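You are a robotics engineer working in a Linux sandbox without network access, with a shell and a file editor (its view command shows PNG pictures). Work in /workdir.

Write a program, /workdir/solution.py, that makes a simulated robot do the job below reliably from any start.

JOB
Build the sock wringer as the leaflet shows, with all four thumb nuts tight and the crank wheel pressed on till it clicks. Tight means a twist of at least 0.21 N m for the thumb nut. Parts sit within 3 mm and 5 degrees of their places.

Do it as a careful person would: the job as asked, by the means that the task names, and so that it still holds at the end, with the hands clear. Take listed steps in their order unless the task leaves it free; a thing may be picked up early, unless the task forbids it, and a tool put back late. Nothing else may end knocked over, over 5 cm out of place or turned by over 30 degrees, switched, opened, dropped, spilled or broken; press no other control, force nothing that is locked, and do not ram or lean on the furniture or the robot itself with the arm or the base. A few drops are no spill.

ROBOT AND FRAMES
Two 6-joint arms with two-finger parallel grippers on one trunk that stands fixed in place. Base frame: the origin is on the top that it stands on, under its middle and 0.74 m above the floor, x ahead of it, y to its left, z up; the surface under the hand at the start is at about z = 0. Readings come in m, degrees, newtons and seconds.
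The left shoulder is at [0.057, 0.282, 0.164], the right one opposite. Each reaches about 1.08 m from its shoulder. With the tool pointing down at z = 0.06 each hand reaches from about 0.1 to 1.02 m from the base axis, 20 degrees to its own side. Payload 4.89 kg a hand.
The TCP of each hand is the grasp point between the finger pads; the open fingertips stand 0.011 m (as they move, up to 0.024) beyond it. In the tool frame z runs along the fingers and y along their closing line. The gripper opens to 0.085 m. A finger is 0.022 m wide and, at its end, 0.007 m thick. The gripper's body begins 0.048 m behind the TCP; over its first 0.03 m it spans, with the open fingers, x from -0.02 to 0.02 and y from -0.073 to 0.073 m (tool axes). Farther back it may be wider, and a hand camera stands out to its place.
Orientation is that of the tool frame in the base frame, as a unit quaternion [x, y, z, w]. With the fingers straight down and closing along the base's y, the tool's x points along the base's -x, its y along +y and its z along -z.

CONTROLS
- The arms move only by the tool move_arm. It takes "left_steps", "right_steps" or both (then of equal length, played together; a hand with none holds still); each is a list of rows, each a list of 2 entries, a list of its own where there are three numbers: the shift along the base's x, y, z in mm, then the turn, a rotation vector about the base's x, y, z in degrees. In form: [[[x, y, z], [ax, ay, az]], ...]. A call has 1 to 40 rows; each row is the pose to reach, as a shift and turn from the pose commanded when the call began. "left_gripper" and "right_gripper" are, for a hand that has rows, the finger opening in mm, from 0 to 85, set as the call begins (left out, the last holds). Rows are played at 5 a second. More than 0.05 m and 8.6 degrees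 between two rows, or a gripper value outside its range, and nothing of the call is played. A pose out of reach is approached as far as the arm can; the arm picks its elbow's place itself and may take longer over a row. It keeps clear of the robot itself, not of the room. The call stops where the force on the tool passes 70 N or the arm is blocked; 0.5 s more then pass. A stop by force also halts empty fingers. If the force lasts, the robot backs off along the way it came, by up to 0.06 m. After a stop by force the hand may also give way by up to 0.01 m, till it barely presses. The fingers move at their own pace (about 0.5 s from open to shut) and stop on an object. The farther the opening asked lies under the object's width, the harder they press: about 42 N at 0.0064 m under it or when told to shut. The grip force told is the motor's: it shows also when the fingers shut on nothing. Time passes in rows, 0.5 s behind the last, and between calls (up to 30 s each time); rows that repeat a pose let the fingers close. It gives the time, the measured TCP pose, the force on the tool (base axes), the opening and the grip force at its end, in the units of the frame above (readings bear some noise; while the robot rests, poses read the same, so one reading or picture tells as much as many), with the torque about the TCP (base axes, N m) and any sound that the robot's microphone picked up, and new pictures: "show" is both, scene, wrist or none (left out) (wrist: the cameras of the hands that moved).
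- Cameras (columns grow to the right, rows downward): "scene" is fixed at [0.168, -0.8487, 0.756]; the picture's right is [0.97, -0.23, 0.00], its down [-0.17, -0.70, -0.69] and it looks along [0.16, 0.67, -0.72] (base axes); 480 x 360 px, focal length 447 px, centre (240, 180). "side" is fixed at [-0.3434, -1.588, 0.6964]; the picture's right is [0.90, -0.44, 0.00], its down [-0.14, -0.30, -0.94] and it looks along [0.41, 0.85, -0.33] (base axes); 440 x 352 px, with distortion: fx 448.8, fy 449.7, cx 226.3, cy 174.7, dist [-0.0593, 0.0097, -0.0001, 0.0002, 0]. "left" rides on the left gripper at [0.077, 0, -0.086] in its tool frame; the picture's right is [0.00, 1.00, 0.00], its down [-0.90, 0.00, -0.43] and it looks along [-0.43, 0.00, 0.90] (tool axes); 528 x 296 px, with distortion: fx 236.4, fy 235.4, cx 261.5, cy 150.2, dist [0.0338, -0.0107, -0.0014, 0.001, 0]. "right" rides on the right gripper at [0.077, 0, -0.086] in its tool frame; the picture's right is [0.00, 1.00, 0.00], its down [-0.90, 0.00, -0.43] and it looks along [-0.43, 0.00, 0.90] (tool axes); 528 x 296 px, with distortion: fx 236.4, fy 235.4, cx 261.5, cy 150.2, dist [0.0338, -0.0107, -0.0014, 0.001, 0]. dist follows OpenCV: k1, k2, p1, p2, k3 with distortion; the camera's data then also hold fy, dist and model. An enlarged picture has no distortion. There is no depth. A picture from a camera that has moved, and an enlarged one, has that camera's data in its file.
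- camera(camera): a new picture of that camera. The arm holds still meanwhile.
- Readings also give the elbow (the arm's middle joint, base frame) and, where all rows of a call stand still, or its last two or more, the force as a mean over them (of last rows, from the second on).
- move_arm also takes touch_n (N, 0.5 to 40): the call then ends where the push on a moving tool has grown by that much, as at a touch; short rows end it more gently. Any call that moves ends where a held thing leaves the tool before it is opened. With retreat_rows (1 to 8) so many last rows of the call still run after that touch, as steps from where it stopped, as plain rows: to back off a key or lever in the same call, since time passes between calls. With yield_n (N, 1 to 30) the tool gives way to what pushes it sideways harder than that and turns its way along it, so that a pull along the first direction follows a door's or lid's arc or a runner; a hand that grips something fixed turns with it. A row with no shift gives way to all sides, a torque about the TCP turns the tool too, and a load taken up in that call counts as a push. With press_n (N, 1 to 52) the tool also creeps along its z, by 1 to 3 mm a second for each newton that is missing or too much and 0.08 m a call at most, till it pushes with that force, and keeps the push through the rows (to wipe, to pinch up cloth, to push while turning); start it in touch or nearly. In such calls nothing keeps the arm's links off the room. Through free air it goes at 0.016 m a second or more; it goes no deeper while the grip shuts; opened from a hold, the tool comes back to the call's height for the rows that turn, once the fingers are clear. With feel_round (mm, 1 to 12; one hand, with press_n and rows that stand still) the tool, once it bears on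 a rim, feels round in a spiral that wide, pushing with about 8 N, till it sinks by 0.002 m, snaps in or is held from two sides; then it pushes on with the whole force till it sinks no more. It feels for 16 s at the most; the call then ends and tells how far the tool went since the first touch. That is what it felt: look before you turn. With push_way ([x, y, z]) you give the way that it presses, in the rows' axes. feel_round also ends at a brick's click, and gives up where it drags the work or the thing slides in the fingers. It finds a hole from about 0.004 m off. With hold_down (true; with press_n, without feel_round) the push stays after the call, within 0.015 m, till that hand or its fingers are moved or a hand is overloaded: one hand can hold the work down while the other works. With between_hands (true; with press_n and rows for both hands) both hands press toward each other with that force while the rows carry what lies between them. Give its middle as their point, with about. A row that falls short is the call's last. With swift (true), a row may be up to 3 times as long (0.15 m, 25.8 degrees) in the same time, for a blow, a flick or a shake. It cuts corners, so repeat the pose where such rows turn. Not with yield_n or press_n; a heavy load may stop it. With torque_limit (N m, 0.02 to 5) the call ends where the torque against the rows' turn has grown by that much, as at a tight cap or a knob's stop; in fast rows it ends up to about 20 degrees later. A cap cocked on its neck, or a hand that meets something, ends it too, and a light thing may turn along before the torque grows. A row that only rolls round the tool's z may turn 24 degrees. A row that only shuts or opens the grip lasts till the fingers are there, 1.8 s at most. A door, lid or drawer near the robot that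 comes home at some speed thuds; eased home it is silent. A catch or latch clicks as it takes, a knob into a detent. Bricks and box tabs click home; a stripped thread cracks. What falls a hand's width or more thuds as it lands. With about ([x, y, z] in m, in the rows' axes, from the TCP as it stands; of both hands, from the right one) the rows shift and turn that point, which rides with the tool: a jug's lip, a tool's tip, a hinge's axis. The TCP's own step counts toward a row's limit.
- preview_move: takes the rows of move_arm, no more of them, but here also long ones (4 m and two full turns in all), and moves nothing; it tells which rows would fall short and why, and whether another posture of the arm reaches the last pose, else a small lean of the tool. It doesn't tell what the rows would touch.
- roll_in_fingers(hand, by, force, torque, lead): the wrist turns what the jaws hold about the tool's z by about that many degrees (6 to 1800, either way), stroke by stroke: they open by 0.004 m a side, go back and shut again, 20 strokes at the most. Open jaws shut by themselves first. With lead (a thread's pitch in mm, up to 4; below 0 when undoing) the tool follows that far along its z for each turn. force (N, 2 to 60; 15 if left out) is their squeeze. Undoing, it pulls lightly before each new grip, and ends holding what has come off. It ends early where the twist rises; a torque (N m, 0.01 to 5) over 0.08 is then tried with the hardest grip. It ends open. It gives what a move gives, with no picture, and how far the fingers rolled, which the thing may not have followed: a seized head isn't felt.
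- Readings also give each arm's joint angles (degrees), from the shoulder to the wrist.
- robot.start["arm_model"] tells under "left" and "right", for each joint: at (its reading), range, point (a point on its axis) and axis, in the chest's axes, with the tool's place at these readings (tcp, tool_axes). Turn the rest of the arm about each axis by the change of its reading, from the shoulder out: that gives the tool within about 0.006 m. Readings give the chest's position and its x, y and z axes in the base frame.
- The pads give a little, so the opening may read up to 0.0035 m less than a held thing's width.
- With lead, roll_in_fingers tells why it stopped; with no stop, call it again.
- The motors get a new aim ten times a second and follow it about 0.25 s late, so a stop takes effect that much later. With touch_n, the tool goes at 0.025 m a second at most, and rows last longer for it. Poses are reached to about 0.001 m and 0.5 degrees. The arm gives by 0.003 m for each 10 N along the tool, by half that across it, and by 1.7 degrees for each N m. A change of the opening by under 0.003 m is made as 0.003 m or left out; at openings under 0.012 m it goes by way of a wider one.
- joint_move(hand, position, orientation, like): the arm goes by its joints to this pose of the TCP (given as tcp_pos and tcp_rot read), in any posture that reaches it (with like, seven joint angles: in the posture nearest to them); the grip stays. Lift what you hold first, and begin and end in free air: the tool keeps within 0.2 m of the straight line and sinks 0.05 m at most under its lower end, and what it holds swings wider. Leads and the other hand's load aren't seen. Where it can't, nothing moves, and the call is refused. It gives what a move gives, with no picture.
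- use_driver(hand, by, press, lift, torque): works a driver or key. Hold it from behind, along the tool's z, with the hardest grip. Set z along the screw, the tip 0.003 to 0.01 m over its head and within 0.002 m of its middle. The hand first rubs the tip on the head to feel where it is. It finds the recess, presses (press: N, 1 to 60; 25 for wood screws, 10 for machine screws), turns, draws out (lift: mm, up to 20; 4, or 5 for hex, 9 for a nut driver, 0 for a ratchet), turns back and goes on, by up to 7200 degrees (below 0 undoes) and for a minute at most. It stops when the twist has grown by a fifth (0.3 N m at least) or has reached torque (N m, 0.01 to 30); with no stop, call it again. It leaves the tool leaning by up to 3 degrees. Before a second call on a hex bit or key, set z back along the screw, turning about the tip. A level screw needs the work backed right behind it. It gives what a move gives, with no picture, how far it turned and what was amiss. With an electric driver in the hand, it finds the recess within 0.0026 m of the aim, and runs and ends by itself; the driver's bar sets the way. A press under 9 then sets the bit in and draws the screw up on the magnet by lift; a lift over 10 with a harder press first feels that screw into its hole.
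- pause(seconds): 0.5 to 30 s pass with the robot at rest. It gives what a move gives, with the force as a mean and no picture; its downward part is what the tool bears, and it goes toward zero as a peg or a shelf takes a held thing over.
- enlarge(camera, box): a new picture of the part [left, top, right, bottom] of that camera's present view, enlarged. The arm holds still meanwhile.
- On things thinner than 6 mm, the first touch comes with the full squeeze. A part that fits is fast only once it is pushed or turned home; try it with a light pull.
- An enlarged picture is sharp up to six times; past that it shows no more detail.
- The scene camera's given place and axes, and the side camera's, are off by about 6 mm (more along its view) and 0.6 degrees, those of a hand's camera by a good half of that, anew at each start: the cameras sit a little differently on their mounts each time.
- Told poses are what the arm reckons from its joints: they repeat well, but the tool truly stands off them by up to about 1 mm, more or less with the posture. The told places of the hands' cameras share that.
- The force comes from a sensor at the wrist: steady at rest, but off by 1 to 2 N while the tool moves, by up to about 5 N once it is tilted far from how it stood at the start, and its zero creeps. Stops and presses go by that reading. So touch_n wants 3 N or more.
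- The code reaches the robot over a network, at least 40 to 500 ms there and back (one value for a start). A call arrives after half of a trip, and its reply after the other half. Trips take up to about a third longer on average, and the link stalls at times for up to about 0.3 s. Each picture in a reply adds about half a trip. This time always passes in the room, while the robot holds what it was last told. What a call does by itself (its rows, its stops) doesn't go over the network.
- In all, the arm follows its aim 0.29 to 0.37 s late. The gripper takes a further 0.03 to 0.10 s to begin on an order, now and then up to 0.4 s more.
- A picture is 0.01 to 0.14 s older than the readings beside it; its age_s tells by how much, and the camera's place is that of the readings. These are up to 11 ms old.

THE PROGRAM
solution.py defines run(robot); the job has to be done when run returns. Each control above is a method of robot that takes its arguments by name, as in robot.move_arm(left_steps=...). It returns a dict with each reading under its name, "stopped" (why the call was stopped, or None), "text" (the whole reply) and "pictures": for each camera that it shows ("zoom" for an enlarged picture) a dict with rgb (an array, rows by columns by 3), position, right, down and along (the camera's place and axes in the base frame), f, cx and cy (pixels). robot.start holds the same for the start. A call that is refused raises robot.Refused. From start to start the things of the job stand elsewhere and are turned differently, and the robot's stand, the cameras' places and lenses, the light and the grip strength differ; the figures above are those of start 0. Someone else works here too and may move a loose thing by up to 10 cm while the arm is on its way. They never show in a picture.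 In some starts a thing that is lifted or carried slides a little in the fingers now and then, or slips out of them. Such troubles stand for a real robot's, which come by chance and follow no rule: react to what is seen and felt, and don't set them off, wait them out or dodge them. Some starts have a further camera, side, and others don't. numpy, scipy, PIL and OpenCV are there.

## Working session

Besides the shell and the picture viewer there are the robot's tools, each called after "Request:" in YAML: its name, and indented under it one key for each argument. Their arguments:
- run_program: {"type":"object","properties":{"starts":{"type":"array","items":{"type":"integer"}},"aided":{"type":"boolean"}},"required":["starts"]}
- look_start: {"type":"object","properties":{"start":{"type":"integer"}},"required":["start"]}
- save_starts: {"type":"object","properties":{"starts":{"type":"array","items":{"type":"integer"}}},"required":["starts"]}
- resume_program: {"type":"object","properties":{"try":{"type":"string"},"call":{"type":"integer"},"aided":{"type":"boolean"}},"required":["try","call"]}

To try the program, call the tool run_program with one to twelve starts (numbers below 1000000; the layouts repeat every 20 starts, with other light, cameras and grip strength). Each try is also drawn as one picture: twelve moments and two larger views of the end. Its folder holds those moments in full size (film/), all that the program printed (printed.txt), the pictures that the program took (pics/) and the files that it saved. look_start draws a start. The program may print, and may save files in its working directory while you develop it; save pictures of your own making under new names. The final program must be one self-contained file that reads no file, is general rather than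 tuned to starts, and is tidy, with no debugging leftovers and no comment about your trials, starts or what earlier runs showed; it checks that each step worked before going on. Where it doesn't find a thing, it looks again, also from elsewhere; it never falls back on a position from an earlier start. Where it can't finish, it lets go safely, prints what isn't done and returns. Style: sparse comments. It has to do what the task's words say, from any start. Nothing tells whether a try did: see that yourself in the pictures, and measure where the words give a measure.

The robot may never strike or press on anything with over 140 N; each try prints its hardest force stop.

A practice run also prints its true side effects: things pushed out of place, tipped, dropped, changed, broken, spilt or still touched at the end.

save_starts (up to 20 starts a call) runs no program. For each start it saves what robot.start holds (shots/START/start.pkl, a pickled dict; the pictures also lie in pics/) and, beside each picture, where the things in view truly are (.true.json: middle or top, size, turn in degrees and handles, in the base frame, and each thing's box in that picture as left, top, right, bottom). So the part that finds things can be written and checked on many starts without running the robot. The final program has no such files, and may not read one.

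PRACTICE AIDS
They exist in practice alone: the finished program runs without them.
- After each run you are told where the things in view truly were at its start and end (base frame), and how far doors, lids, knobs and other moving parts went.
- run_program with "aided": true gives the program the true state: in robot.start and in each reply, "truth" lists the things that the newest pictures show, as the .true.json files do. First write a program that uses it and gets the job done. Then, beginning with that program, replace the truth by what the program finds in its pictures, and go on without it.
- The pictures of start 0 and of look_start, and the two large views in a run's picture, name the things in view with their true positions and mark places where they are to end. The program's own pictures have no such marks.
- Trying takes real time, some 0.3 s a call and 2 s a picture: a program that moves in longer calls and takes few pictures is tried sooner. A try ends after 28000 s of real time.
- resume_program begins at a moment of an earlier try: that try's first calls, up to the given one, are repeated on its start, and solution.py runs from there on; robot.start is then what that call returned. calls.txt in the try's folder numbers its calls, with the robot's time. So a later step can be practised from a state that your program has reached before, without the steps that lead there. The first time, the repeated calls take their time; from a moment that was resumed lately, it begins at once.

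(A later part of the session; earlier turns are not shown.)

```bash
cd /workdir && cat src/e_arm.py
```

```text
# ---------------------------------------------------------------- the arms and hands

UPPER_ARM, FOREARM, WRIST_LINK, WRIST_ASIDE, SHOULDER_ASIDE, TOOL_LENGTH = 0.425, 0.392, 0.1, 0.134, 0.138, 0.242
FLIP = np.diag([-1.0, 1.0, -1.0])


def fingertip(opening):
    """How far the fingertips stand beyond the TCP."""
    return (-32.5 + np.sqrt(57.15 ** 2 - (opening / MM / 2 - 5.2) ** 2)) * MM


@functools.cache
def hand_shape(opening_mm, bare=False):
    """The gripper in its tool frame; the bare one is only the fingers."""
    half, tip = opening_mm / 2, fingertip(opening_mm * MM) / MM
    spans = []
    for s in (-1, 1):
        spans += [(-11, 11, s * half, s * (half + 7), tip - 38, tip),
                  (-10, 10, s * half, s * (half + 13), tip - 40, tip - 4),
                  (-19, 19, s * half, s * (half + 18), tip - 60, tip - 35),
                  (-15, 15, s * (half + 10), s * (half + 25), tip - 72, tip - 41),
                  (-15, 15, s * (half + 25), s * max(half + 34, 50), tip - 72, tip - 45)]
    if not bare:
        spans += [(-20, 20, -63 - 0.3 * half, 63 + 0.3 * half, -101, -46), (-57, -30, -17, 17, -123, -79),
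                  (62, 100, -16, 16, -118, -79), (36, 72, -7, 7, -129, -100)]
    shape = Shape(1)
    for span in np.reshape(spans, (-1, 3, 2)):
        shape.box(span.mean(1), np.ptp(span, axis=1), edges=False, skin=False)
    if not bare:
        shape.drum(0, 0, -190, -99, 39, rims=(False, False), skin=False, sides=False)
    return shape.done(9 * MM)


def make_pads():
    """The edges of the wide open finger pads that the hand's camera sees."""
    s = Shape(1.5)
    rear, tip = -26.4, 11.1
    for side in (-1, 1):
        inner, seam, outer = side * 42.55, side * 44.03, side * 49.08
        s.box((0, (inner + outer) / 2, (rear + tip) / 2), (22, 6.5, tip - rear), edges=False, skin=False)
        for x, y, normal in ((11, inner, EX), (11, seam, EX), (11, outer, EX), (-11, inner, -side * EY)):
            s.line((x, y, rear + 1), (x, y, tip - 5), normal)
        s.line((-10, inner, rear), (10, inner, rear), -side * EY)
        s.line((11, seam + side / 2, rear), (11, outer - side / 2, rear), EX, weight=3)
        s.line((11, inner + side / 2, tip), (11, outer - side / 2, tip), EX, EZ, weight=3, fillet=5)
    return s.done()


PADS = make_pads()


def find_pads(view, tool):
    """Fits the pads to a view whose camera may sit some millimetres off its told place."""
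    best = Fit(tool)
    for span, count, reaches in ((5, 4, (2.5, 1.5, 0.8, 0.4)), (1.4, 3, (1, 0.6, 0.4))):
        grid = itertools.product(np.linspace(-span, span, count) * MM, repeat=3)
        starts = [moved(best.pose, view.pose[:3, :3] @ step) for step in grid]
        best = max((fit(PADS, T, [view], (), reaches, stiffness(3, 0.3)) for T in starts), key=lambda f: f.support)
    return fit(PADS, best.pose, [view], (), (0.5, 0.3, 0.3), stiffness(20, 2))


class Kinematics:
    """One six-joint arm with its elbow up. Joint angles are in degrees, from the shoulder out."""

    def __init__(self, start, name):
        model = start["arm_model"][name]
        self.side = 1 if name == "left" else -1
        self.shoulder = np.array(start["chest position"]) + model["point"][0]
        self.limits = np.delete(np.array(model["range"], float), 2, axis=0) + (3, -3)

    def chain(self, q):
        """Forward and inward directions, elbow, forearm's end, wrist centre and tool pose."""
        swing = turn(EZ, -self.side * q[0])[:3, :3]
        ahead, inward = swing[:, 0], -self.side * swing[:, 1]
        a, b, pitch = np.radians([q[1], q[1] + q[2], q[1] + q[2] - q[3]])
        elbow = self.shoulder + UPPER_ARM * (np.sin(a) * ahead + np.cos(a) * EZ)
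        end = elbow + FOREARM * (np.sin(b) * ahead + np.cos(b) * EZ)
        wrist = end + WRIST_LINK * (np.cos(pitch) * ahead - np.sin(pitch) * EZ) + WRIST_ASIDE * inward
        R = (swing @ rotation(pitch * EY) @ rotation(self.side * np.radians(q[4] - 90) * EX)
             @ rotation(self.side * np.radians(q[5]) * EZ) @ FLIP)
        return inward, elbow, end, wrist, pose(R, wrist + TOOL_LENGTH * R[:, 2])

    def tool(self, q):
        return self.chain(q)[-1]

    def joints(self, T):
        """The joint angles for a tool pose, or None where it is out of reach."""
        wrist = T[:3, 3] - TOOL_LENGTH * T[:3, 2] - self.shoulder
        square = wrist[0] ** 2 + wrist[1] ** 2 - WRIST_ASIDE ** 2
        if square < 0.07 ** 2:
            return None
        swing = np.arctan2(wrist[1], wrist[0]) + self.side * np.arctan2(WRIST_ASIDE, np.sqrt(square))
        R = rotation(-swing * EZ) @ T[:3, :3] @ FLIP
        pitch, lean, roll = np.arctan2(R[0, 2], R[2, 2]), -np.arcsin(np.clip(R[1, 2], -1, 1)), np.arctan2(R[1, 0], R[1, 1])
        ahead, up = np.sqrt(square) - WRIST_LINK * np.cos(pitch), wrist[2] + WRIST_LINK * np.sin(pitch)
        cosine = (ahead ** 2 + up ** 2 - UPPER_ARM ** 2 - FOREARM ** 2) / (2 * UPPER_ARM * FOREARM)
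        if abs(cosine) > 0.97 or abs(lean) > np.radians(68):
            return None
        bend = np.arccos(cosine)
        rise = np.arctan2(ahead, up) - np.arctan2(FOREARM * np.sin(bend), UPPER_ARM + FOREARM * cosine)
        q = np.degrees([-self.side * swing, rise, bend, rise + bend - pitch, np.pi / 2 + self.side * lean, self.side * roll])
        return q if ((q > self.limits[:, 0]) & (q < self.limits[:, 1])).all() else None

    def links(self, q):
        """The arm as capsules (two ends and a radius), from the pedestal to the hand camera."""
        inward, elbow, end, wrist, T = self.chain(q)
        shoulder, aside = self.shoulder, SHOULDER_ASIDE * inward
        on_tool = apply(T, [(0, 0, -0.12), (0, -0.05, -0.07), (0, 0.05, -0.07), (0, 0, -0.03), (0, 0, 0),
                            (-0.035, 0, -0.1), (0.085, 0, -0.1)])
        capsules = [(shoulder * (1, 1, 0), shoulder, 0.075), (shoulder, shoulder + 1.15 * aside, 0.062),
                    (shoulder + aside, elbow + aside, 0.052), (elbow, elbow + 1.1 * aside, 0.058),
                    (elbow, end, 0.042), (end - 0.02 * inward, end + WRIST_ASIDE * inward, 0.042),
                    (end + WRIST_ASIDE * inward, wrist, 0.042), (wrist - 0.02 * T[:3, 2], on_tool[0], 0.042),
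                    (on_tool[1], on_tool[2], 0.036), (on_tool[3], on_tool[4], 0.035), (on_tool[5], on_tool[6], 0.028)]
        return np.array([[*a, *b, r] for a, b, r in capsules])


def gaps(first, second):
    """The gaps between all capsules of one set and all of another."""
    a, u = first[:, None, :3], first[:, None, 3:6] - first[:, None, :3]
    b, v = second[None, :, :3], second[None, :, 3:6] - second[None, :, :3]
    uu, vv, uv = (u * u).sum(-1), (v * v).sum(-1), (u * v).sum(-1)
    ud, vd = (u * (b - a)).sum(-1), (v * (b - a)).sum(-1)
    s = np.clip((ud * vv - vd * uv) / np.maximum(uu * vv - uv ** 2, 1e-12), 0, 1)
    t = np.clip((s * uv - vd) / vv, 0, 1)
    s = np.clip((t * uv + ud) / uu, 0, 1)
    return np.linalg.norm(a + s[..., None] * u - b - t[..., None] * v, axis=-1) - first[:, 6:] - second[:, 6]


POST = np.array([[-0.07, 0, 0.09, 0.06, 0, 0.09, 0.04], [0, 0, 0, 0, 0, 0.07, 0.055], [0, 0, 0.12, -0.17, 0, 0.8, 0.03]])
PARKS = [np.array([swing, -10, 95, 85, 90, 0.0]) for swing in (-40, -5, -75, -110)]


def body_gap(links):
    """The room between an arm and the trunk or its own shoulder; below zero the robot may refuse the pose."""
    return min(gaps(links[2:], POST).min() - 0.022, gaps(links[:3], links[5:]).min() - 0.032)


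def clear_of_arm(links, other, room=0.04):
    return gaps(links[2:], other).min() > room and gaps(links[1:2], other[2:]).min() > room


class Blocked(Failure):
    """A move fell short or met something."""


class Arm(Kinematics):
    """Moves one arm and takes its pictures. Both arms share the newest readings and what was heard."""

    def __init__(self, robot, name, readings, sounds):
        super().__init__(robot.start, name)
        self.robot, self.name, self.readings, self.sounds = robot, name, readings, sounds
        picture = robot.start["pictures"][name]
        self.camera = inv(self.pose) @ camera_pose(picture)
        self.lens = picture["f"], np.array([picture["cx"], picture["cy"]]), np.array(picture["rgb"].shape[1::-1])
        self.mount, self.aim, self.failed = np.eye(4), self.pose, []
        self.other = self.held = self.hold = self.taken = None
        self.engaged = self.dazzled = False

    def read(self, what):
        return np.array(self.readings[f"{self.name}_{what}"])

    @property
    def pose(self):
        return pose(Rotation.from_quat(self.read("tcp_rot")).as_matrix(), self.read("tcp_pos"))

    @property
    def angles(self):
        return np.delete(self.read("joint angles"), 2)

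    @property
    def opening(self):
        return float(np.clip(self.read("opening"), 0, 0.085))

    @property
    def holding(self):
        return self.read("grasp_force") > 5 and self.opening > self.taken[1].grasp.width - 5 * MM

    def call(self, control, **arguments):
        try:
            reply = getattr(self.robot, control)(**arguments)
        except self.robot.Refused as refusal:
            raise Blocked(str(refusal)) from None
        self.readings.update(reply)
        self.sounds.add(str(reply.get("heard")))
        if self.held:
            self.held.pose = self.pose @ self.hold
        return reply

    def rows(self, poses):
        return [[list((T[:3, 3] - self.aim[:3, 3]) / MM), list(np.degrees(rotvec(T @ inv(self.aim))))] for T in poses]

    def play(self, poses, opening=None, **options):
        """Plays the poses as rows. Tells whether a touch, or another stop that was asked for, ended them."""
        if opening is not None:
            options[f"{self.name}_gripper"] = float(np.clip(opening / MM, 0, 85))
        while poses:
            count = next((i for i, T in enumerate(poses) if i == 40 or twist(T, self.aim) > 150), len(poses))
            reply = self.call("move_arm", **{f"{self.name}_steps": self.rows(poses[:count])}, **options)
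            start, self.aim, played, poses = self.aim, poses[count - 1], poses[:count], poses[count:]
            if "on the row's line" in reply["text"]:
                way = self.aim[:3, 3] - start[:3, 3]
                self.aim = blend(start, self.aim, (self.pose - start)[:3, 3] @ way / max(way @ way, 1e-12))
            elif reply["stopped"] or "out of reach" in reply["text"] or "press_n" in options:
                self.aim = self.pose
            options.pop(f"{self.name}_gripper", None)
            if "left the tool" in reply["text"]:
                if self.held or self.other.held:
                    raise Failure("the part slipped out of the fingers")
                nearest = np.argmin([distance(T, self.aim) + 0.005 * twist(T, self.aim) for T in played])
                poses = played[min(nearest + 1, count - 1):] * (count > 1) + poses
            elif "out of reach" in reply["text"]:
                raise Blocked("a pose was out of reach")
            elif reply["stopped"]:
                if not options:
                    raise Blocked(reply["stopped"])
                return True
        return False

    def follow(self, path, opening=None, speed=1.0):
        """Follows a finely spaced path, easing in and out."""
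        path = [self.aim, *path]
        steps = [max(distance(A, B) / 0.045, twist(A, B) / 7.8, 1e-6) for A, B in zip(path, path[1:])]
        marks = np.r_[0, np.cumsum(steps)]
        count = int(np.ceil(marks[-1] / speed)) + 2
        paces = np.minimum(np.minimum(np.arange(1, count + 1), np.arange(count, 0, -1)) / 3, 1)
        places = np.interp(np.cumsum(paces) / paces.sum() * marks[-1], marks, np.arange(len(path)))
        poses = [blend(path[int(p)], path[min(int(p) + 1, len(path) - 1)], p % 1) for p in places]
        self.play(poses + poses[-1:], opening)

    def go(self, T, opening=None, speed=1.0):
        self.follow([T], opening, speed)

    def align(self, T):
        """Goes to a pose close by and takes out any error that is more than the joints' play."""
        self.go(T)
        if distance(self.pose, T) > 0.7 * MM or twist(self.pose, T) > 0.6:
            self.aim = self.pose if twist(self.pose, T) > 0.6 else placed(self.aim, self.pose[:3, 3])
            self.go(T)

    def probe(self, by, force, step=2 * MM):
        """Shifts the tool in short rows. Tells whether it touched something on the way."""
        count = int(np.linalg.norm(by) / step) + 1
        return self.play([moved(self.aim, by * (i + 1) / count) for i in range(count)], touch_n=force)

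    def press(self, way, force, **options):
        self.play([self.aim] * 3, press_n=force, push_way=[float(v) for v in way], **options)

    def roll(self, degrees, torque):
        """Turns a nut stroke by stroke, following its thread. Gives how far, and whether the torque was reached."""
        reply = self.call("roll_in_fingers", hand=self.name, by=degrees, force=15, torque=torque, lead=int(np.sign(degrees)))
        self.aim = self.pose
        return reply["fingers rolled"], "torque" in (reply["stopped"] or "")

    def withdraw(self, opening, length=0.1):
        """Opens the fingers and draws the hand back along them."""
        self.held, self.engaged = None, False
        self.grip(opening)
        self.go(self.aim @ shift(z=-length), speed=0.5)

    def reaches(self, T):
        rows = self.rows([T @ shift(z=-back) for back in (0.1, 0.05, 0.02, 0)])
        return "fall short" not in self.robot.preview_move(**{f"{self.name}_steps": rows})["text"]

    def grip(self, opening):
        self.play([self.aim] * 3, opening)

    def look(self, points, density):
        """A view of the points with about that many pixels to the millimetre."""
        self.call("pause", seconds=0.5)
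        f, centre, size = self.lens
        local = apply(inv(self.pose @ self.camera @ self.mount), points)
        pixels = centre + f * local[:, :2] / np.maximum(local[:, 2:], 0.02)
        low, high = np.clip(pixels.min(0) - 5, 0, size - 20), np.clip(pixels.max(0) + 5, 20, size)
        tile = size / np.clip(density / MM * np.median(local[:, 2]) / f, 1, 6)
        counts = np.maximum(np.ceil((high - low - 0.25 * tile) / (0.9 * tile)), 1)
        tile = size * np.clip(np.max((high - low) / (0.9 * counts + 0.1) / size), 1 / 6, 1)
        tiles = []
        for index in itertools.product(*[np.arange(n) - (n - 1) / 2 for n in counts]):
            corner = np.clip((low + high - tile) / 2 + 0.9 * tile * index, 0, size - tile)
            box = [int(round(v)) for v in (*corner, *(corner + tile))]
            tiles.append(self.robot.enlarge(camera=self.name, box=box)["pictures"]["zoom"])
        covers = [(hand_shape(round(self.opening / MM), True), self.pose)]
        return View(tiles, self.mount, covers)

    def calibrate(self):
        """Learns how the camera sits on its mount from a view of the open fingers."""
        self.mount = np.eye(4)
        view = self.look(apply(self.pose, PADS.cloud * 1.1), 4.5)
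        view.covers = []
        pads = find_pads(view, self.pose)
        if pads.support > 0.6:
            self.mount = inv(view.pose) @ self.pose @ inv(pads.pose) @ view.pose
        return pads.support > 0.6
```

```bash
cd /workdir && cat src/f_plan.py
```

```text
# ---------------------------------------------------------------- planning

@dataclass(eq=False)
class Thing:
    name: str
    pose: np.ndarray
    seat: np.ndarray = None
    setbacks: list = field(default_factory=list)

    @property
    def shape(self):
        return SHAPES[self.name]

    @property
    def loose(self):
        return self.seat is None and self.name not in FIXTURES

    def corners(self, margin=0.0):
        box = itertools.product(*zip(self.shape.low - margin, self.shape.high + margin))
        return apply(self.pose, list(box))


class Obstacles:
    """Gaps to the table and to the things on it."""

    def __init__(self, things):
        slabs = [t for t in things if t.name == "leaflet" or t.name in BOARDS]
        self.slabs = [(t.shape, inv(t.pose), 0.006 * (t.name == "leaflet")) for t in slabs]
        self.cloud = np.vstack([[(0, 0, -1)]] + [apply(t.pose, t.shape.cloud) for t in things if t not in slabs])
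        self.tree = cKDTree(self.cloud)

    def gap(self, shape, T, limit=0.02):
        cloud = apply(T, shape.cloud)
        gap = min(limit, cloud[:, 2].min())
        for slab, back, margin in self.slabs:
            if margin or gap + BOARD * MM > cloud[:, 2].min():
                gap = min(gap, slab.depth(apply(back, cloud)).min() - margin)
        near = self.cloud[self.cloud[:, 2] > cloud[:, 2].min() - limit]
        near = apply(inv(T), near)
        near = near[((near > shape.low - limit) & (near < shape.high + limit)).all(1)]
        return min(gap, shape.depth(near).min()) if len(near) else gap

    def clear_of(self, links):
        """Whether the arm, from the elbow to the wrist, keeps off everything."""
        links = links[3:7]
        t = np.linspace(0, 1, 7)[:, None, None]
        points = links[:, :3] * (1 - t) + links[:, 3:6] * t
        gap = np.minimum(self.tree.query(points, distance_upper_bound=0.1)[0], points[..., 2])
        for slab, back, _ in self.slabs:
            gap = np.minimum(gap, slab.depth(apply(back, points)))
        return (gap - links[:, 6]).min() > 0.015


@dataclass(eq=False)
class Grasp:
    """The tool's pose in the part's frame. Only a firm grasp is used to fit the part."""
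    pose: np.ndarray
    width: float
    cost: float
    firm: bool


def grasp_family(centre, closing, width, approach, tilts, depths, cost, firm=False):
    """Grasps whose fingertips reach past `centre` by one of the depths (mm), the first preferred."""
    for degrees, (rank, depth), flip in itertools.product(tilts, enumerate(depths), (1, -1)):
        z = turn(closing, degrees)[:3, :3] @ approach
        at = np.array(centre) * MM + z * (depth * MM - fingertip(width * MM))
        yield Grasp(frame(flip * closing, z, at), width * MM, cost + 0.25 * rank, firm)


@functools.cache
def grasps(name):
    around = range(0, 360, 15)
    radial = [turn(EZ, a)[:3, 1] for a in np.arange(0, 180, 3.75 if "roller" in name else 15)]
    if name == "block":
        families = [((0, 0, 18.5), EY, 18, -EZ, [0], (20, 13, 10), 0, True), ((0, 0, 0), EX, 80, -EZ, around, (6, 1, -2), 1)]
        families += [((x, 0, 0), closing, width, -np.cross(EX, closing), around, (6, 1, -2), 0.6 + abs(x) / 50)
                     for x in (0, -22, 22) for closing, width in ((EY, 18), (EZ, 37))]
    elif name == "plate":
        families = [((0, 0, 0), EY, 18, -EZ, (0, 180), (3, 1), 0, True), ((0, 0, 0), EX, 80, -EZ, (0, 180), (3, 1), 0.2, True),
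                    ((0, 0, 0), EX, 80, -EZ, around, (2, -2, -5), 1), ((0, 0, 0), EZ, 10, EY, around, (5, 1), 1)]
        families += [((x, 0, 0), EY, 18, -EZ, around, (2.5, -1), 1) for x in (-25, 25)]
    elif name == "spring":
        families = [((0, 0, 0), closing, 18, -EZ, around, (5, 1), 0, True) for closing in radial]
        families += [((0, 0, 0), closing, 18, -EZ, around, (-1.5, -3), 0.6) for closing in radial]
        families += [((0, 0, 0), EZ, 16, EX, around, (5, 1), 1)]
    elif name == "nut":
        families = [((0, 0, 2.5), closing, 27.6, -EZ, around, (6, 2.5), 0, True) for closing in radial]
        families += [((0, 0, 2.5), closing, 27.6, -EZ, range(30, 345, 15), (-0.5, -3.5), 0.7) for closing in radial]
        families += [((0, 0, 0), EZ, 15, EX, around, (3,), 1)]
    elif name == "crank":
        families = [((0, 0, 0), closing, 54, -EZ, around, (8, 4), 0, True) for closing in radial]
    elif name == "tray":
        families = [((x, 0, 0), EY, 56, -EZ, (0, -15, 15), (3, 1, -0.5), abs(x) / 40, True) for x in (0, -20, 20, -40, 40)]
    elif name == "bridge":
        families = [((x, 0, 17), EY, 16, -EZ, (0, -15, 15), (10, 7), abs(x) / 30, True) for x in (0, -20, 20)]
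    else:
        tilts = [side + lean for side in (0, 180) for lean in (0, 12, -12, 24, -24)]
        families = [((0, 0, 0), closing, 36, np.cross(closing, EZ), tilts, (10, 6), 0, True) for closing in radial]
    return [grasp for family in families for grasp in grasp_family(*family)]


def levelled(name, T):
    """The same pose, with a round part turned about its axis till its y is level."""
    if not KINDS[name].round:
        return T @ OVER if name == "tray" and T[2, 2] < 0 else T
    axis = T[:3, 2]
    return frame(np.cross(EZ, axis) if abs(axis[2]) < 0.998 else EY, axis, T[:3, 3])


@functools.cache
def likenesses(name):
    """The turns that leave a part looking the same."""
    step = 7.5 if "roller" in name else 15 if KINDS[name].round else 360 if name == "crank" else 180
    spins = [turn(EZ, a) for a in np.arange(0, 360, step)]
    flips = (0, 180) if name in ("plate", "spring", "lower roller") else (0,)
    return [spin @ turn(EX, flip) for spin in spins for flip in flips]


@dataclass
class Target:
    """Where a part is put: it comes in along `way`, from `rise` metres before. A seat is in the base's frame.
    The tool leans by `lean` degrees at most, and `onward` weighs the cost of the move that has to follow."""
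    pose: np.ndarray
    way: np.ndarray
    rise: float
    seat: np.ndarray = None
    cost: float = 0.0
    lean: float = 50.0
    onward: float = 0.0

    @property
    def final(self):
        return self.seat is not None


@dataclass
class Move:
    arm: Arm
    grasp: Grasp
    opening: float
    lift: float
    target: Target
    drop: float
    release: float
    cost: float


HOVER, LIFT, ABOVE, PRESS_OPENING = 0.1, 0.025, (STUD_TOP + 12) * MM, 0.032


def crowding(gap):
    return 0.3 * max(0.0, 4 - gap / MM) ** 1.5 if gap > 0.9 * MM else np.inf


def openings(width):
    return [(min(85, round(width / MM) + extra), cost) for extra, cost in ((12, 0), (6, 0.5))][:1 + (width < 0.075)]


def remembered(method):
    """Keeps a planner's results; poses count as equal when they are within rounding."""
    @functools.wraps(method)
    def lookup(self, *arguments):
        key = method.__name__, *[(a.round(5) + 0.0).tobytes() if isinstance(a, np.ndarray) else a for a in arguments]
        if key not in self.memory:
            self.memory[key] = method(self, *arguments)
        return self.memory[key]
    return lookup


class Planner:
    """Finds how one part gets to its targets, if need be by way of a free spot and a new grasp."""

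    def __init__(self, arms, part, things, goals):
        self.arms, self.part, self.goals = arms, part, goals
        self.obstacles = Obstacles([t for t in things if t is not part])
        self.base = next(t for t in things if t.name == "base")
        self.memory = {}

    @remembered
    def lift(self, start):
        """How far the part goes straight up at first: from the base, till it is over the studs."""
        cloud = apply(inv(self.base.pose) @ start, self.part.shape.cloud)
        inside = (np.abs(cloud[:, :2]) < self.base.shape.high[:2] - 0.008).all(1).any()
        return max(LIFT, inside * (ABOVE - cloud[:, 2].min()))

    @remembered
    def reach(self, arm, T):
        """The cost of an arm's posture at a tool pose."""
        q = arm.joints(T)
        alike = [U for U in arm.failed if distance(T, U) < 0.015 and angle(T[:3, 2], U[:3, 2]) < 3]
        if q is None or any(twist(T, U) < 3 for U in alike):
            return np.inf
        links = arm.links(q)
        cramp = max(0.0, -body_gap(links))
        if cramp > 0.028 or not self.obstacles.clear_of(links):
            return np.inf
        yielding = next((min(i, 1) for i, park in enumerate(PARKS) if clear_of_arm(links, arm.other.links(park))), np.inf)
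        strain = 0.02 * max(0, abs(q[5]) - 155) + 0.01 * max(0, q[2] - 140) + 0.01 * max(0, q[0] - 55)
        return strain + 0.001 * abs(q[5]) + 70 * cramp + 0.5 * yielding + len(alike)

    @remembered
    def sweep(self, T, opening, way, length):
        """The hand's least gap as it backs away from a pose against `way`."""
        gap = 1.0
        for back in np.linspace(0, length, int(length / 0.018) + 1 + (length > 0)):
            gap = min(gap, self.obstacles.gap(hand_shape(opening), moved(T, -back * way), 0.005))
            if gap < 0:
                break
        return gap

    @remembered
    def fits_part(self, grasp_pose, opening):
        return hand_shape(opening).depth(apply(inv(grasp_pose), self.part.shape.cloud)).min() > 1.2 * MM

    @remembered
    def picking(self, arm, T, grasp, lift):
        """Cost and opening for taking the part at a tool pose."""
        cost = self.reach(arm, T)
        if cost < np.inf:
            cost += self.reach(arm, T @ shift(z=-HOVER)) + self.reach(arm, moved(T, lift * EZ))
        best = np.inf, 0
        if cost < np.inf:
            for opening, extra in openings(grasp.width):
                if extra + cost < best[0] and self.fits_part(grasp.pose, opening):
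                    gap = self.sweep(T, opening, T[:3, 2], HOVER)
                    if gap > 0:
                        gap = min(gap, self.sweep(T, round(grasp.width / MM), -EZ, lift * (tilt(T) > 5)))
                    best = min(best, (cost + extra + crowding(gap + MM * (gap > 0.9 * MM)), opening))
        return best[0], best[1] * MM

    def putting(self, arm, T, width, target):
        """Cost, height of letting go and opening for putting the part down at a tool pose."""
        best = np.inf, 0, 0
        for drop in (0, 0.004, 0.007, 0.01) if target.final and self.part.name == "plate" else (0,):
            U = moved(T, -drop * target.way)
            cost = 80 * drop + self.reach(arm, U)
            if cost < best[0]:
                cost += self.reach(arm, moved(T, -target.rise * target.way)) + self.reach(arm, U @ shift(z=-HOVER))
            if cost < best[0]:
                gap = self.sweep(U, round(width / MM), target.way, target.rise)
                for opening, extra in openings(width) if gap > 0 else ():
                    least = min(gap, self.sweep(U, opening, U[:3, 2], 0.06))
                    best = min(best, (cost + 0.3 * extra + crowding(least + MM * (least > 0.9 * MM)), drop, opening))
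        return best[0], best[1], best[2] * MM

    def pressing(self):
        """Cost and arm for the crank, its tool poses for pressing on the face and for holding the rim, and the other hand's."""
        options, way = [], -self.part.pose[:3, 2]
        for arm, roll, slant, flip in itertools.product(self.arms, (0, -20, 20), (30, 45, 60, 72), (0, 180)):
            centre = self.part.pose @ turn(EZ, roll) @ turn(EY, -slant) @ frame(EY, -EZ)
            press = moved(centre @ shift(x=-0.01, z=-fingertip(PRESS_OPENING)) @ turn(EZ, flip), -0.006 * way)
            grasp = centre @ shift(z=0.006 - fingertip(0.054)) @ turn(EZ, flip)
            cost = sum(self.reach(arm, T) for T in (press, moved(grasp, 0.01 * way), press @ shift(z=-HOVER)))
            if cost < np.inf:
                cost += crowding(self.sweep(grasp, 68, grasp[:3, 2], HOVER)) + abs(roll) / 40 + abs(slant - 50) / 50
                options.append((cost + twist(press, arm.pose) / 400, arm, press, grasp))
        for cost, arm, press, grasp in sorted(options, key=lambda option: option[0]):
            hold = self.steadying(arm, grasp)
            if hold is not None and cost < np.inf:
                return cost, arm, press, grasp, hold
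        return np.inf, None, None, None, None

    def steadying(self, arm, T):
        """A tool pose in which the other hand holds the wringer by its handle while this one works at T."""
        working = [arm.links(arm.joints(U)) for U in (T, T @ shift(z=-HOVER))]
        options = []
        for x, flip, lean in itertools.product((-30, 0, 30), (1, -1), (0, -15, 15)):
            U = self.base.pose @ shift(x * MM, 0, (HANDLE_FOOT + 2) * MM) @ turn(EY, lean) @ frame(flip * EY, -EZ)
            poses = [U @ shift(z=-fingertip(0.016) - back) for back in (0, 0.06)]
            cost = sum(self.reach(arm.other, V) for V in poses) + abs(lean) / 10
            if cost < np.inf:
                room = min(gaps(arm.other.links(arm.other.joints(V))[2:], links).min() for V in poses for links in working)
                if room > 0.05:
                    options.append((cost - 10 * min(room, 0.1) + abs(x) / 100, poses[0]))
        return min(options, key=lambda option: option[0], default=(0, None))[1]

    def transfer(self, start, targets):
        """The cheapest move from a pose to one of the targets."""
        options = [g for g in grasps(self.part.name) if tilt(start @ g.pose) < 62]
        if not options or not targets:
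            return None
        heights = np.array([t.pose[2, :3] for t in targets]) @ np.array([g.pose[:3, 2] for g in options]).T
        leans = np.degrees(np.arccos(np.clip(-heights, -1, 1)))
        first = np.array([tilt(start @ g.pose) for g in options])
        bounds = ((leans / 45) ** 2 + 0.01 * leans + (first / 45) ** 2 + 0.01 * first
                  + [g.cost for g in options] + np.array([[t.cost] for t in targets]))
        bounds[leans > np.array([[t.lean] for t in targets])] = np.inf
        bounds[np.outer([t.final for t in targets], [not g.firm for g in options])] = np.inf
        best, least, lift = None, np.inf, self.lift(start)
        for index in np.argsort(bounds, axis=None, kind="stable"):
            i, j = np.unravel_index(index, bounds.shape)
            if bounds[i, j] >= 0.85 * least - 0.2:
                break
            target, grasp = targets[i], options[j]
            for arm in self.arms:
                cost, opening = self.picking(arm, start @ grasp.pose, grasp, lift)
                cost += bounds[i, j] + 0.001 * twist(start, target.pose) + 1.5 * self.part.setbacks.count(arm)
                cost += 5 * max(0.0, 0.02 - arm.side * start[1, 3])
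                cost += 5 * max(0.0, -0.1 - arm.side * target.pose[1, 3]) + arm.dazzled * (20 if target.final else 5)
                if cost < least and target.onward:
                    cost += target.onward * self.onward(levelled(self.part.name, target.pose))
                if cost < least:
                    extra, drop, release = self.putting(arm, target.pose @ grasp.pose, grasp.width, target)
                    if cost + extra < least:
                        best, least = Move(arm, grasp, opening, lift, target, drop, release, cost + extra), cost + extra
        return best

    @remembered
    def onward(self, start):
        move = self.transfer(start, self.goals)
        return move.cost if move else np.inf


def route(arm, start, goal, other, opening, obstacles, tries):
    """Tool poses of a clear way between two sets of joint angles, the other arm's links standing as given.
    Besides the plain ways it tries so many random detours, and lets those pass closer to the other arm."""
    hand = hand_shape(round((arm.opening if opening is None else opening) / MM))

    def gap(T):
        return min(obstacles.gap(hand, T), obstacles.gap(arm.held.shape, T @ arm.hold) if arm.held else 1)

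    def leg(a, b):
        path = []
        for t in np.linspace(0, 1, int(np.abs((b - a) / (3, 3, 3, 4, 4, 7)).max()) + 2)[1:]:
            q = a + t * (b - a)
            links, T = arm.links(q), arm.tool(q)
            near_start = np.abs(q - start).max() < 8
            if gap(T) < margin or not (near_start or body_gap(links) > cramp and clear_of_arm(links, other, room)
                                       and obstacles.clear_of(links)):
                return None
            path.append(T)
        return path

    def raised(q, height):
        T = arm.tool(q)
        up = arm.joints(placed(T, (*T[:2, 3], max(T[2, 3], height))))
        return q if up is None else up

    if gap(arm.tool(goal)) < MM:
        return None
    margin = min(0.017, gap(arm.tool(start)) - 2 * MM, 0.8 * gap(arm.tool(goal)))
    cramp = min(0.0, body_gap(arm.links(start)), body_gap(arm.links(goal))) - MM
    room, random = 0.025 if tries else 0.04, np.random.default_rng(0)
    ways = [[]] + [[raised(start, z), raised(goal, z)] for z in (0.19, 0.24, 0.3, 0.38)]
    for z, swing in itertools.product((0, 0.25), (15, 40, -20)):
        over = np.array([swing, -5, 105, 100, 90, (start[5] + goal[5]) / 2])
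        ways.append([raised(start, z), over, raised(goal, z)])
    for share in np.linspace(0.1, 1, tries):
        detours = [arm.joints(arm.tool(q + share * random.normal(size=6) * (30, 25, 25, 25, 15, 25))) for q in (start, goal)]
        ways.append([q for q in detours if q is not None])
    for way in ways:
        stops, path = [start, *way, goal], []
        for a, b in zip(stops, stops[1:]):
            part = leg(a, b)
            if part is None:
                break
            path += part
        else:
            return path
    return None
```

```bash
cd /workdir && cat src/g_bench.py
```

```text
# ---------------------------------------------------------------- the table and what lies on it

TABLE = np.array([(-0.1, -0.7), (0.62, 0.7)])
TABLE_TOP = np.column_stack([TABLE, (0.005, 0.04)])
FAR_SIDE = np.array([(0.5, -0.3), (0.75, 0.3)])
STATIONS = [(0.42, -0.4), (0.33, -0.1), (0.42, 0.22), (0.19, 0.17)]
FURTHER = [(0.16, 0.0), (0.19, -0.25), (0.3, 0.5), (0.25, -0.55), (0.45, 0.02)]


def believed(fitted, name):
    if name in FIXTURES:
        return fitted.support > 0.3 and fitted.score > 0.62
    return fitted.support > 0.42 and fitted.score > 0.8


class Bench:
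    """What is known of the things on the table, and the looking that keeps it true."""

    def __init__(self, robot):
        readings, self.sounds = dict(robot.start), set()
        self.arms = {name: Arm(robot, name, readings, self.sounds) for name in ("right", "left")}
        self.arms["right"].other, self.arms["left"].other = self.arms["left"], self.arms["right"]
        self.things = []

    def named(self, name):
        return [t for t in self.things if t.name == name]

    @property
    def base(self):
        return self.named("base")[0]

    def others(self, *without):
        return [(t.shape, t.pose) for t in self.things if t not in without]

    def ground(self, x, y, inset=0.0):
        spots = np.stack([x, y, 0 * x], -1)
        within = [(np.abs(apply(inv(t.pose), spots)) < t.shape.high - inset)[..., :2].all(-1) for t in self.things if t.name in BOARDS]
        return BOARD * MM * np.any(within, 0)

    def missing(self):
        return [name for name, kind in KINDS.items() if len(self.named(name)) < kind.count]

    def travel(self, arm, T, opening=None, then=()):
        """Takes a hand to a pose, with the other arm clear of that and of the poses that come then."""
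        goal, other = arm.joints(T), arm.other
        if goal is None:
            raise Blocked("a pose is out of reach")
        obstacles, speed = Obstacles([t for t in self.things if t is not arm.held]), 0.7 if arm.held else 1.0
        needed = [arm.links(q) for q in map(arm.joints, [T, *then]) if q is not None]
        stands = [other.angles] + ([] if other.held or other.engaged else PARKS)
        stands = [(i, q) for i, q in enumerate(stands) if all(clear_of_arm(links, other.links(q)) for links in needed)]
        here = arm.joints(arm.pose)
        here, now = arm.angles if here is None else here, other.links(other.angles)
        # The other arm stays, or steps aside at once, or only after this one has drawn back.
        for tries, wait, (moves, stand) in itertools.product((0, 80), (here, PARKS[0]), stands):
            if wait is not here and not moves:
                continue
            legs = [(arm, here, wait, now, opening)] * (wait is not here)
            legs += [(other, other.angles, stand, arm.links(wait), None)] * (moves > 0)
            legs += [(arm, wait, goal, other.links(stand), opening)]
            paths = list(itertools.takewhile(bool, (route(*leg, obstacles, tries) for leg in legs)))
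            if len(paths) == len(legs):
                for (mover, *_, width), path in zip(legs, paths):
                    mover.follow(path, width, speed)
                return
        raise Blocked("no clear way was found")

    def park(self, arm):
        if not any(np.abs(arm.angles - park).max() < 3 for park in PARKS):
            self.travel(arm, arm.tool(PARKS[0]))

    def hover(self, arm, eye, sight=-EZ):
        """Brings a hand's camera to a place from where it has a free view along `sight`."""
        R = aligning(-EZ, sight) @ turn(EY, 12) @ DOWN
        self.park(arm.other)
        self.travel(arm, moved(R, eye - apply(R, arm.camera[:3, 3])), 0.085)

    def lookers(self, y):
        """The arms whose cameras are not dazzled, the one on this side first."""
        arms = sorted(self.arms.values(), key=lambda arm: -arm.side * y)
        return [arm for arm in arms if not arm.dazzled] or arms

    def look_round(self, box):
        """Views of a box from several sides, all by one hand."""
        middle = box.mean(0)
        for arm in self.lookers(middle[1]):
            views = []
            for offset in np.array([(-0.13, 0, 0.33), (-0.02, 0.13, 0.33), (0.09, 0, 0.34), (-0.02, -0.13, 0.33)]):
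                with suppress(Blocked):
                    self.hover(arm, middle + offset, -offset)
                    views.append(arm.look(list(itertools.product(*box.T)), 1.9))
            if len(views) > 1:
                return views
        raise Blocked("no hand gets a view")

    def overviews(self, stations, z=0.45, ahead=0.45, density=1.55):
        """Wide views from high over the stations, or from as near to them as a hand gets."""
        views = []
        for station in stations:
            for arm in self.lookers(station[1]):
                out = station - arm.shoulder[:2]
                x, y = arm.shoulder[:2] + out * min(1.0, 0.6 / np.linalg.norm(out))
                with suppress(Blocked):
                    self.hover(arm, (x, y, z))
                    view = arm.look([(x + a * z, y + b * z, 0) for a in (-0.33, ahead) for b in (-0.93, 0.93)], density)
                    arm.dazzled = bool((view.rgb.min(-1) > 245).mean() > 0.35)
                    if arm.other.dazzled or not arm.dazzled:
                        views.append(view)
                        break
        return views

    def find(self, names, views, region=TABLE):
        """Adds the things of these kinds that the views show and that are not yet known."""
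        for name in [name for name in names if region is FAR_SIDE or name != "leaflet"]:
            count = KINDS[name].count - len(self.named(name))
            ground = (lambda x, y: 0.0) if name in FIXTURES else self.ground
            for found in detect(name, views, region, ground, self.others(), count) if count else ():
                if believed(found, name):
                    self.things.append(Thing(name, self.settled(name, found, views, self.others())))

    def sort_boards(self, views):
        """The two boards differ only a little in length, so both ways to name them are weighed."""
        boards = [t for t in self.things if t.name in BOARDS]
        options = [[(name, refine(KINDS[name], t.pose, views, self.others(*boards))) for name, t in zip(names, boards)]
                   for names in (BOARDS, BOARDS[::-1])]
        for thing, (name, fitted) in zip(boards, max(options, key=lambda option: sum(f.support for _, f in option))):
            thing.name, thing.pose = name, fitted.pose

    def find_anyhow(self, views, box):
        """Adds the missing parts that lie within a box, at whatever height and slant."""
        for name in [name for name in self.missing() if name not in FIXTURES]:
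            while views and name in self.missing():
                found = locate(KINDS[name], views, box, self.others())
                if not believed(found, name) or found.support < 0.5:
                    break
                self.things.append(Thing(name, self.settled(name, found, views, self.others())))

    def settled(self, name, fitted, views, others):
        """A fitted pose, kept above the ground, and laid flat on it if the views bear that out as well."""
        shape, T = SHAPES[name], fitted.pose
        views = showing(views, T, shape)
        if self.on_stud(name, T):
            return shift(*T[:3, 3])
        if name in FIXTURES or not views:
            return T
        sight = sum(unit(v.eye - T[:3, 3]) for v in views)
        if KINDS[name].round and abs(T[2, 2]) < 0.7:
            up = unit(EZ - T[2, 2] * T[:3, 2])
        else:
            k = np.argmax(np.abs(T[2, :3]))
            up = T[:3, k] * np.sign(T[2, k])
        flat = resting(shape, aligning(up, EZ) @ T, *T[:2, 3], self.ground(*T[:2, 3]))
        sunk = flat[2, 3] - T[2, 3]
        if angle(up, EZ) < 15 and sunk > -0.012:
            flat = fit(shape, moved(flat, sight * (1, 1, 0) * sunk / sight[2]), views, others, (2, 1.2, 0.7, 0.5), FLAT)
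            if flat.support > 0.85 * fitted.support or angle(up, EZ) < 2.5 and abs(sunk) < 2 * MM:
                T = flat.pose
        x, y, z = apply(T, shape.cloud).T
        return levelled(name, moved(T, sight / sight[2] * max(0.0, (self.ground(x, y, 0.004) - z).max())))

    def calibrate(self, arm):
        arm.go(placed(arm.pose, (*arm.pose[:2, 3], max(0.38, arm.pose[2, 3]))), 0.085)
        for park in PARKS:
            if arm.calibrate():
                return
            with suppress(Blocked):
                self.travel(arm, arm.tool(park))
        raise Failure(f"the {arm.name} camera does not show the fingers")

    def survey(self):
        for arm in self.arms.values():
            self.calibrate(arm)
        for station in ((0.5, -0.05), (0.45, -0.15), (0.52, 0.05)):
            self.things = []
            self.find(["leaflet"], self.overviews([station], 0.55, 1, 0.5), FAR_SIDE)
            views = self.overviews(STATIONS)
            self.find(FIXTURES, views)
            self.sort_boards(views)
            self.find(self.missing(), views)
            self.find_anyhow([v for v in views if v.eye[1] < 0], np.minimum(TABLE_TOP, (1, 0.05, 1)))
            self.find_anyhow([v for v in views if v.eye[1] > 0], np.maximum(TABLE_TOP, (-1, 0, 0)))
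            self.search(self.missing(), FURTHER)
            if self.named("base") and self.named("leaflet"):
                return
        raise Failure("the base and the leaflet were not found")

    def search(self, names, stations):
        """Looks from one station after another till no thing of these kinds is missing."""
        for station in stations:
            if set(names) & set(self.missing()):
                views = self.overviews([station])
                self.update(views)
                self.find_anyhow(views, TABLE_TOP)

    def examine(self, point):
        """Looks at a spot from several sides and finds all that lies there anew."""
        box = point * (1, 1, 0) + [(-0.12, -0.12, 0), (0.12, 0.12, 0.16)]
        views = self.look_round(box)
        if np.linalg.norm(point[:2] - self.base.pose[:2, 3]) < 0.15:
            self.sight_base(views)
        self.update(views)
        self.find_anyhow(views, box)

    def update(self, views):
        """Forgets the loose things that the views show to be gone, and finds them anew."""
        for thing in [t for t in self.things if t.loose and not any(t is arm.held for arm in self.arms.values())]:
            kind, others = KINDS[thing.name], self.others(thing)
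            clear = [v for v in views if self.in_sight(thing, v)]
            if clear:
                fitted = refine(kind, thing.pose, clear, others)
                if fitted.support < 0.6:
                    fitted = refine(kind, thing.pose, clear, others, thorough=True)
                if not believed(fitted, thing.name):
                    self.things.remove(thing)
                elif judge(kind.shape, thing.pose, clear, others).support < 0.8 * fitted.support:
                    thing.pose = self.settled(thing.name, fitted, clear, others)
        self.find([name for name in self.missing() if name not in FIXTURES], views)

    def in_sight(self, thing, view):
        faces = view.faces(thing.shape, thing.pose)
        seen = view.inside(view.project(faces)) & view.unhidden(faces, self.others(thing))
        return len(faces) > 0 and seen.mean() > 0.8 and angle(view.eye - thing.pose[:3, 3], EZ) < 50

    def inspect(self, part, views):
        """Fits a loose part to close views. Tells whether it is still there."""
        kind, others = KINDS[part.name], self.others(part)
        fitted = refine(kind, part.pose, views, others, thorough=True)
        if fitted.support < 0.7:
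            box = part.pose[:3, 3] + np.array([[-0.025], [0.025]])
            fitted = max(fitted, locate(kind, views, box, others), key=lambda f: f.score)
        T = self.settled(part.name, fitted, views, others)
        # The newest view is the one that the hand goes in from, so it has the last word.
        last = max((fit(kind.shape, T, views[-1:], others, (4, 2.5, 1.5, 1, 0.6)[first:], stiffness((spread, spread, 0.03), 0.03))
                    for first, spread in ((2, 1), (0, 3))), key=lambda f: f.support)
        # Glare can hide a part's colour, so clear edges alone will do.
        there = any(f.support > 0.55 or believed(rate(kind, f, views[-1:], others), part.name)
                    for f in (last, judge(kind.shape, fitted.pose, views[-1:], others)))
        if there:
            part.pose = placed(T, last.pose[:3, 3]) if last.support > 0.42 else T
        return there

    def move_base(self, T):
        self.base.pose = T
        for thing in self.things:
            if thing.seat is not None:
                thing.pose = T @ thing.seat

    def over_base(self, part):
        return (np.abs(apply(inv(self.base.pose), part.pose[:3, 3])) < self.base.shape.high + 0.005)[:2].all()

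    def on_stud(self, name, T):
        """Whether this is a nut that sits on a stud. Its thread may have caught, so it must not be lifted."""
        if name != "nut" or not self.named("base"):
            return False
        x, y, z = np.abs(apply(inv(self.base.pose), T[:3, 3])) / MM
        return np.hypot(x - STUD_X, y - STUD_Y) < 7 and abs(z - STUD_TOP) < 10

    def stack(self):
        """The base with the parts that have no play on it as one shape, and all else."""
        members = [t for t in self.things if t.seat is not None and t.name in ("block", "plate", "bridge")]
        group = Group([(self.base.shape, np.eye(4))] + [(t.shape, t.seat) for t in members])
        return group, self.others(self.base, *members)

    def sight_base(self, views):
        """Trims the base's pose by the views, or finds that it has been pushed a little."""
        (shape, others), start = self.stack(), moved(self.base.pose, -self.base.pose[2, 3] * EZ)
        fitted = fit(shape, start, views, others, (2.5, 1.5, 1, 0.7, 0.5), stiffness((0.9, 0.9, 0.3), (0.05, 0.05, 0.3)))
        if fitted.support < 0.6:
            pushed = fit(shape, start, views, others, (7, 5, 3, 2, 1.2, 0.7, 0.5), FLAT)
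            fitted = pushed if pushed.support > fitted.support + 0.12 else fitted
        if fitted.support < 0.33:
            raise Failure("the base is not where it was")
        self.move_base(placed(turn(EZ, heading(fitted.pose[:3, 0])), fitted.pose[:3, 3]))

    def find_base(self, view):
        """Finds the base again, with what is on it, near where it stood."""
        old, (shape, others) = self.base.pose, self.stack()
        region = old[:2, 3] + np.array([[-0.13], [0.13]])
        hints = sorted(search(KINDS["base"], view, region, lambda x, y: 0.0, ()), key=lambda hint: -hint[0])
        starts = [T if T[:3, 0] @ old[:3, 0] > 0 else T @ turn(EZ, 180) for _, T in hints[:6]]
        fits = [fit(shape, T, [view], (), (8, 5, 3, 1.5, 1, 0.6), FLAT) for T in [moved(old, -old[2, 3] * EZ), *starts]]
        best = max(fits, key=lambda f: f.support)
        if best.support > 0.3:
            self.move_base(best.pose)

    def look_over(self, point):
        return self.overviews([np.clip(point[:2], (0.14, -0.58), (0.47, 0.58))])

    def spots(self, part):
        """Free, flat places to put a part down on, the best first."""
        grid = np.array([(x, y, 0.004) for x in np.arange(0.16, 0.47, 0.02) for y in np.arange(-0.4, 0.5, 0.02)])
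        room = np.full(len(grid), 0.13)
        for thing in self.things:
            if thing.name in BOARDS:
                own = np.abs(apply(inv(thing.pose), grid)[:, :2]) - thing.shape.high[:2]
                edge = np.abs(own.max(1)) if thing.name == "parts board" else own.max(1)
                room[edge < part.shape.reach + 0.006] = 0
            elif thing is not part:
                low = apply(thing.pose, thing.shape.cloud[::3])
                room = np.minimum(room, cKDTree(low[:, :2]).query(grid[:, :2])[0] - 0.04 * (thing.name == "leaflet"))
        merit = room - 0.06 * np.linalg.norm(grid[:, :2] - (0.3, part.pose[1, 3] / 2), axis=1)
        spots = []
        for i in np.argsort(-merit):
            if room[i] > part.shape.reach + 0.01 and all(np.linalg.norm(grid[i] - s) > 0.12 for s in spots):
                spots.append(grid[i])
        return spots[:3]
```

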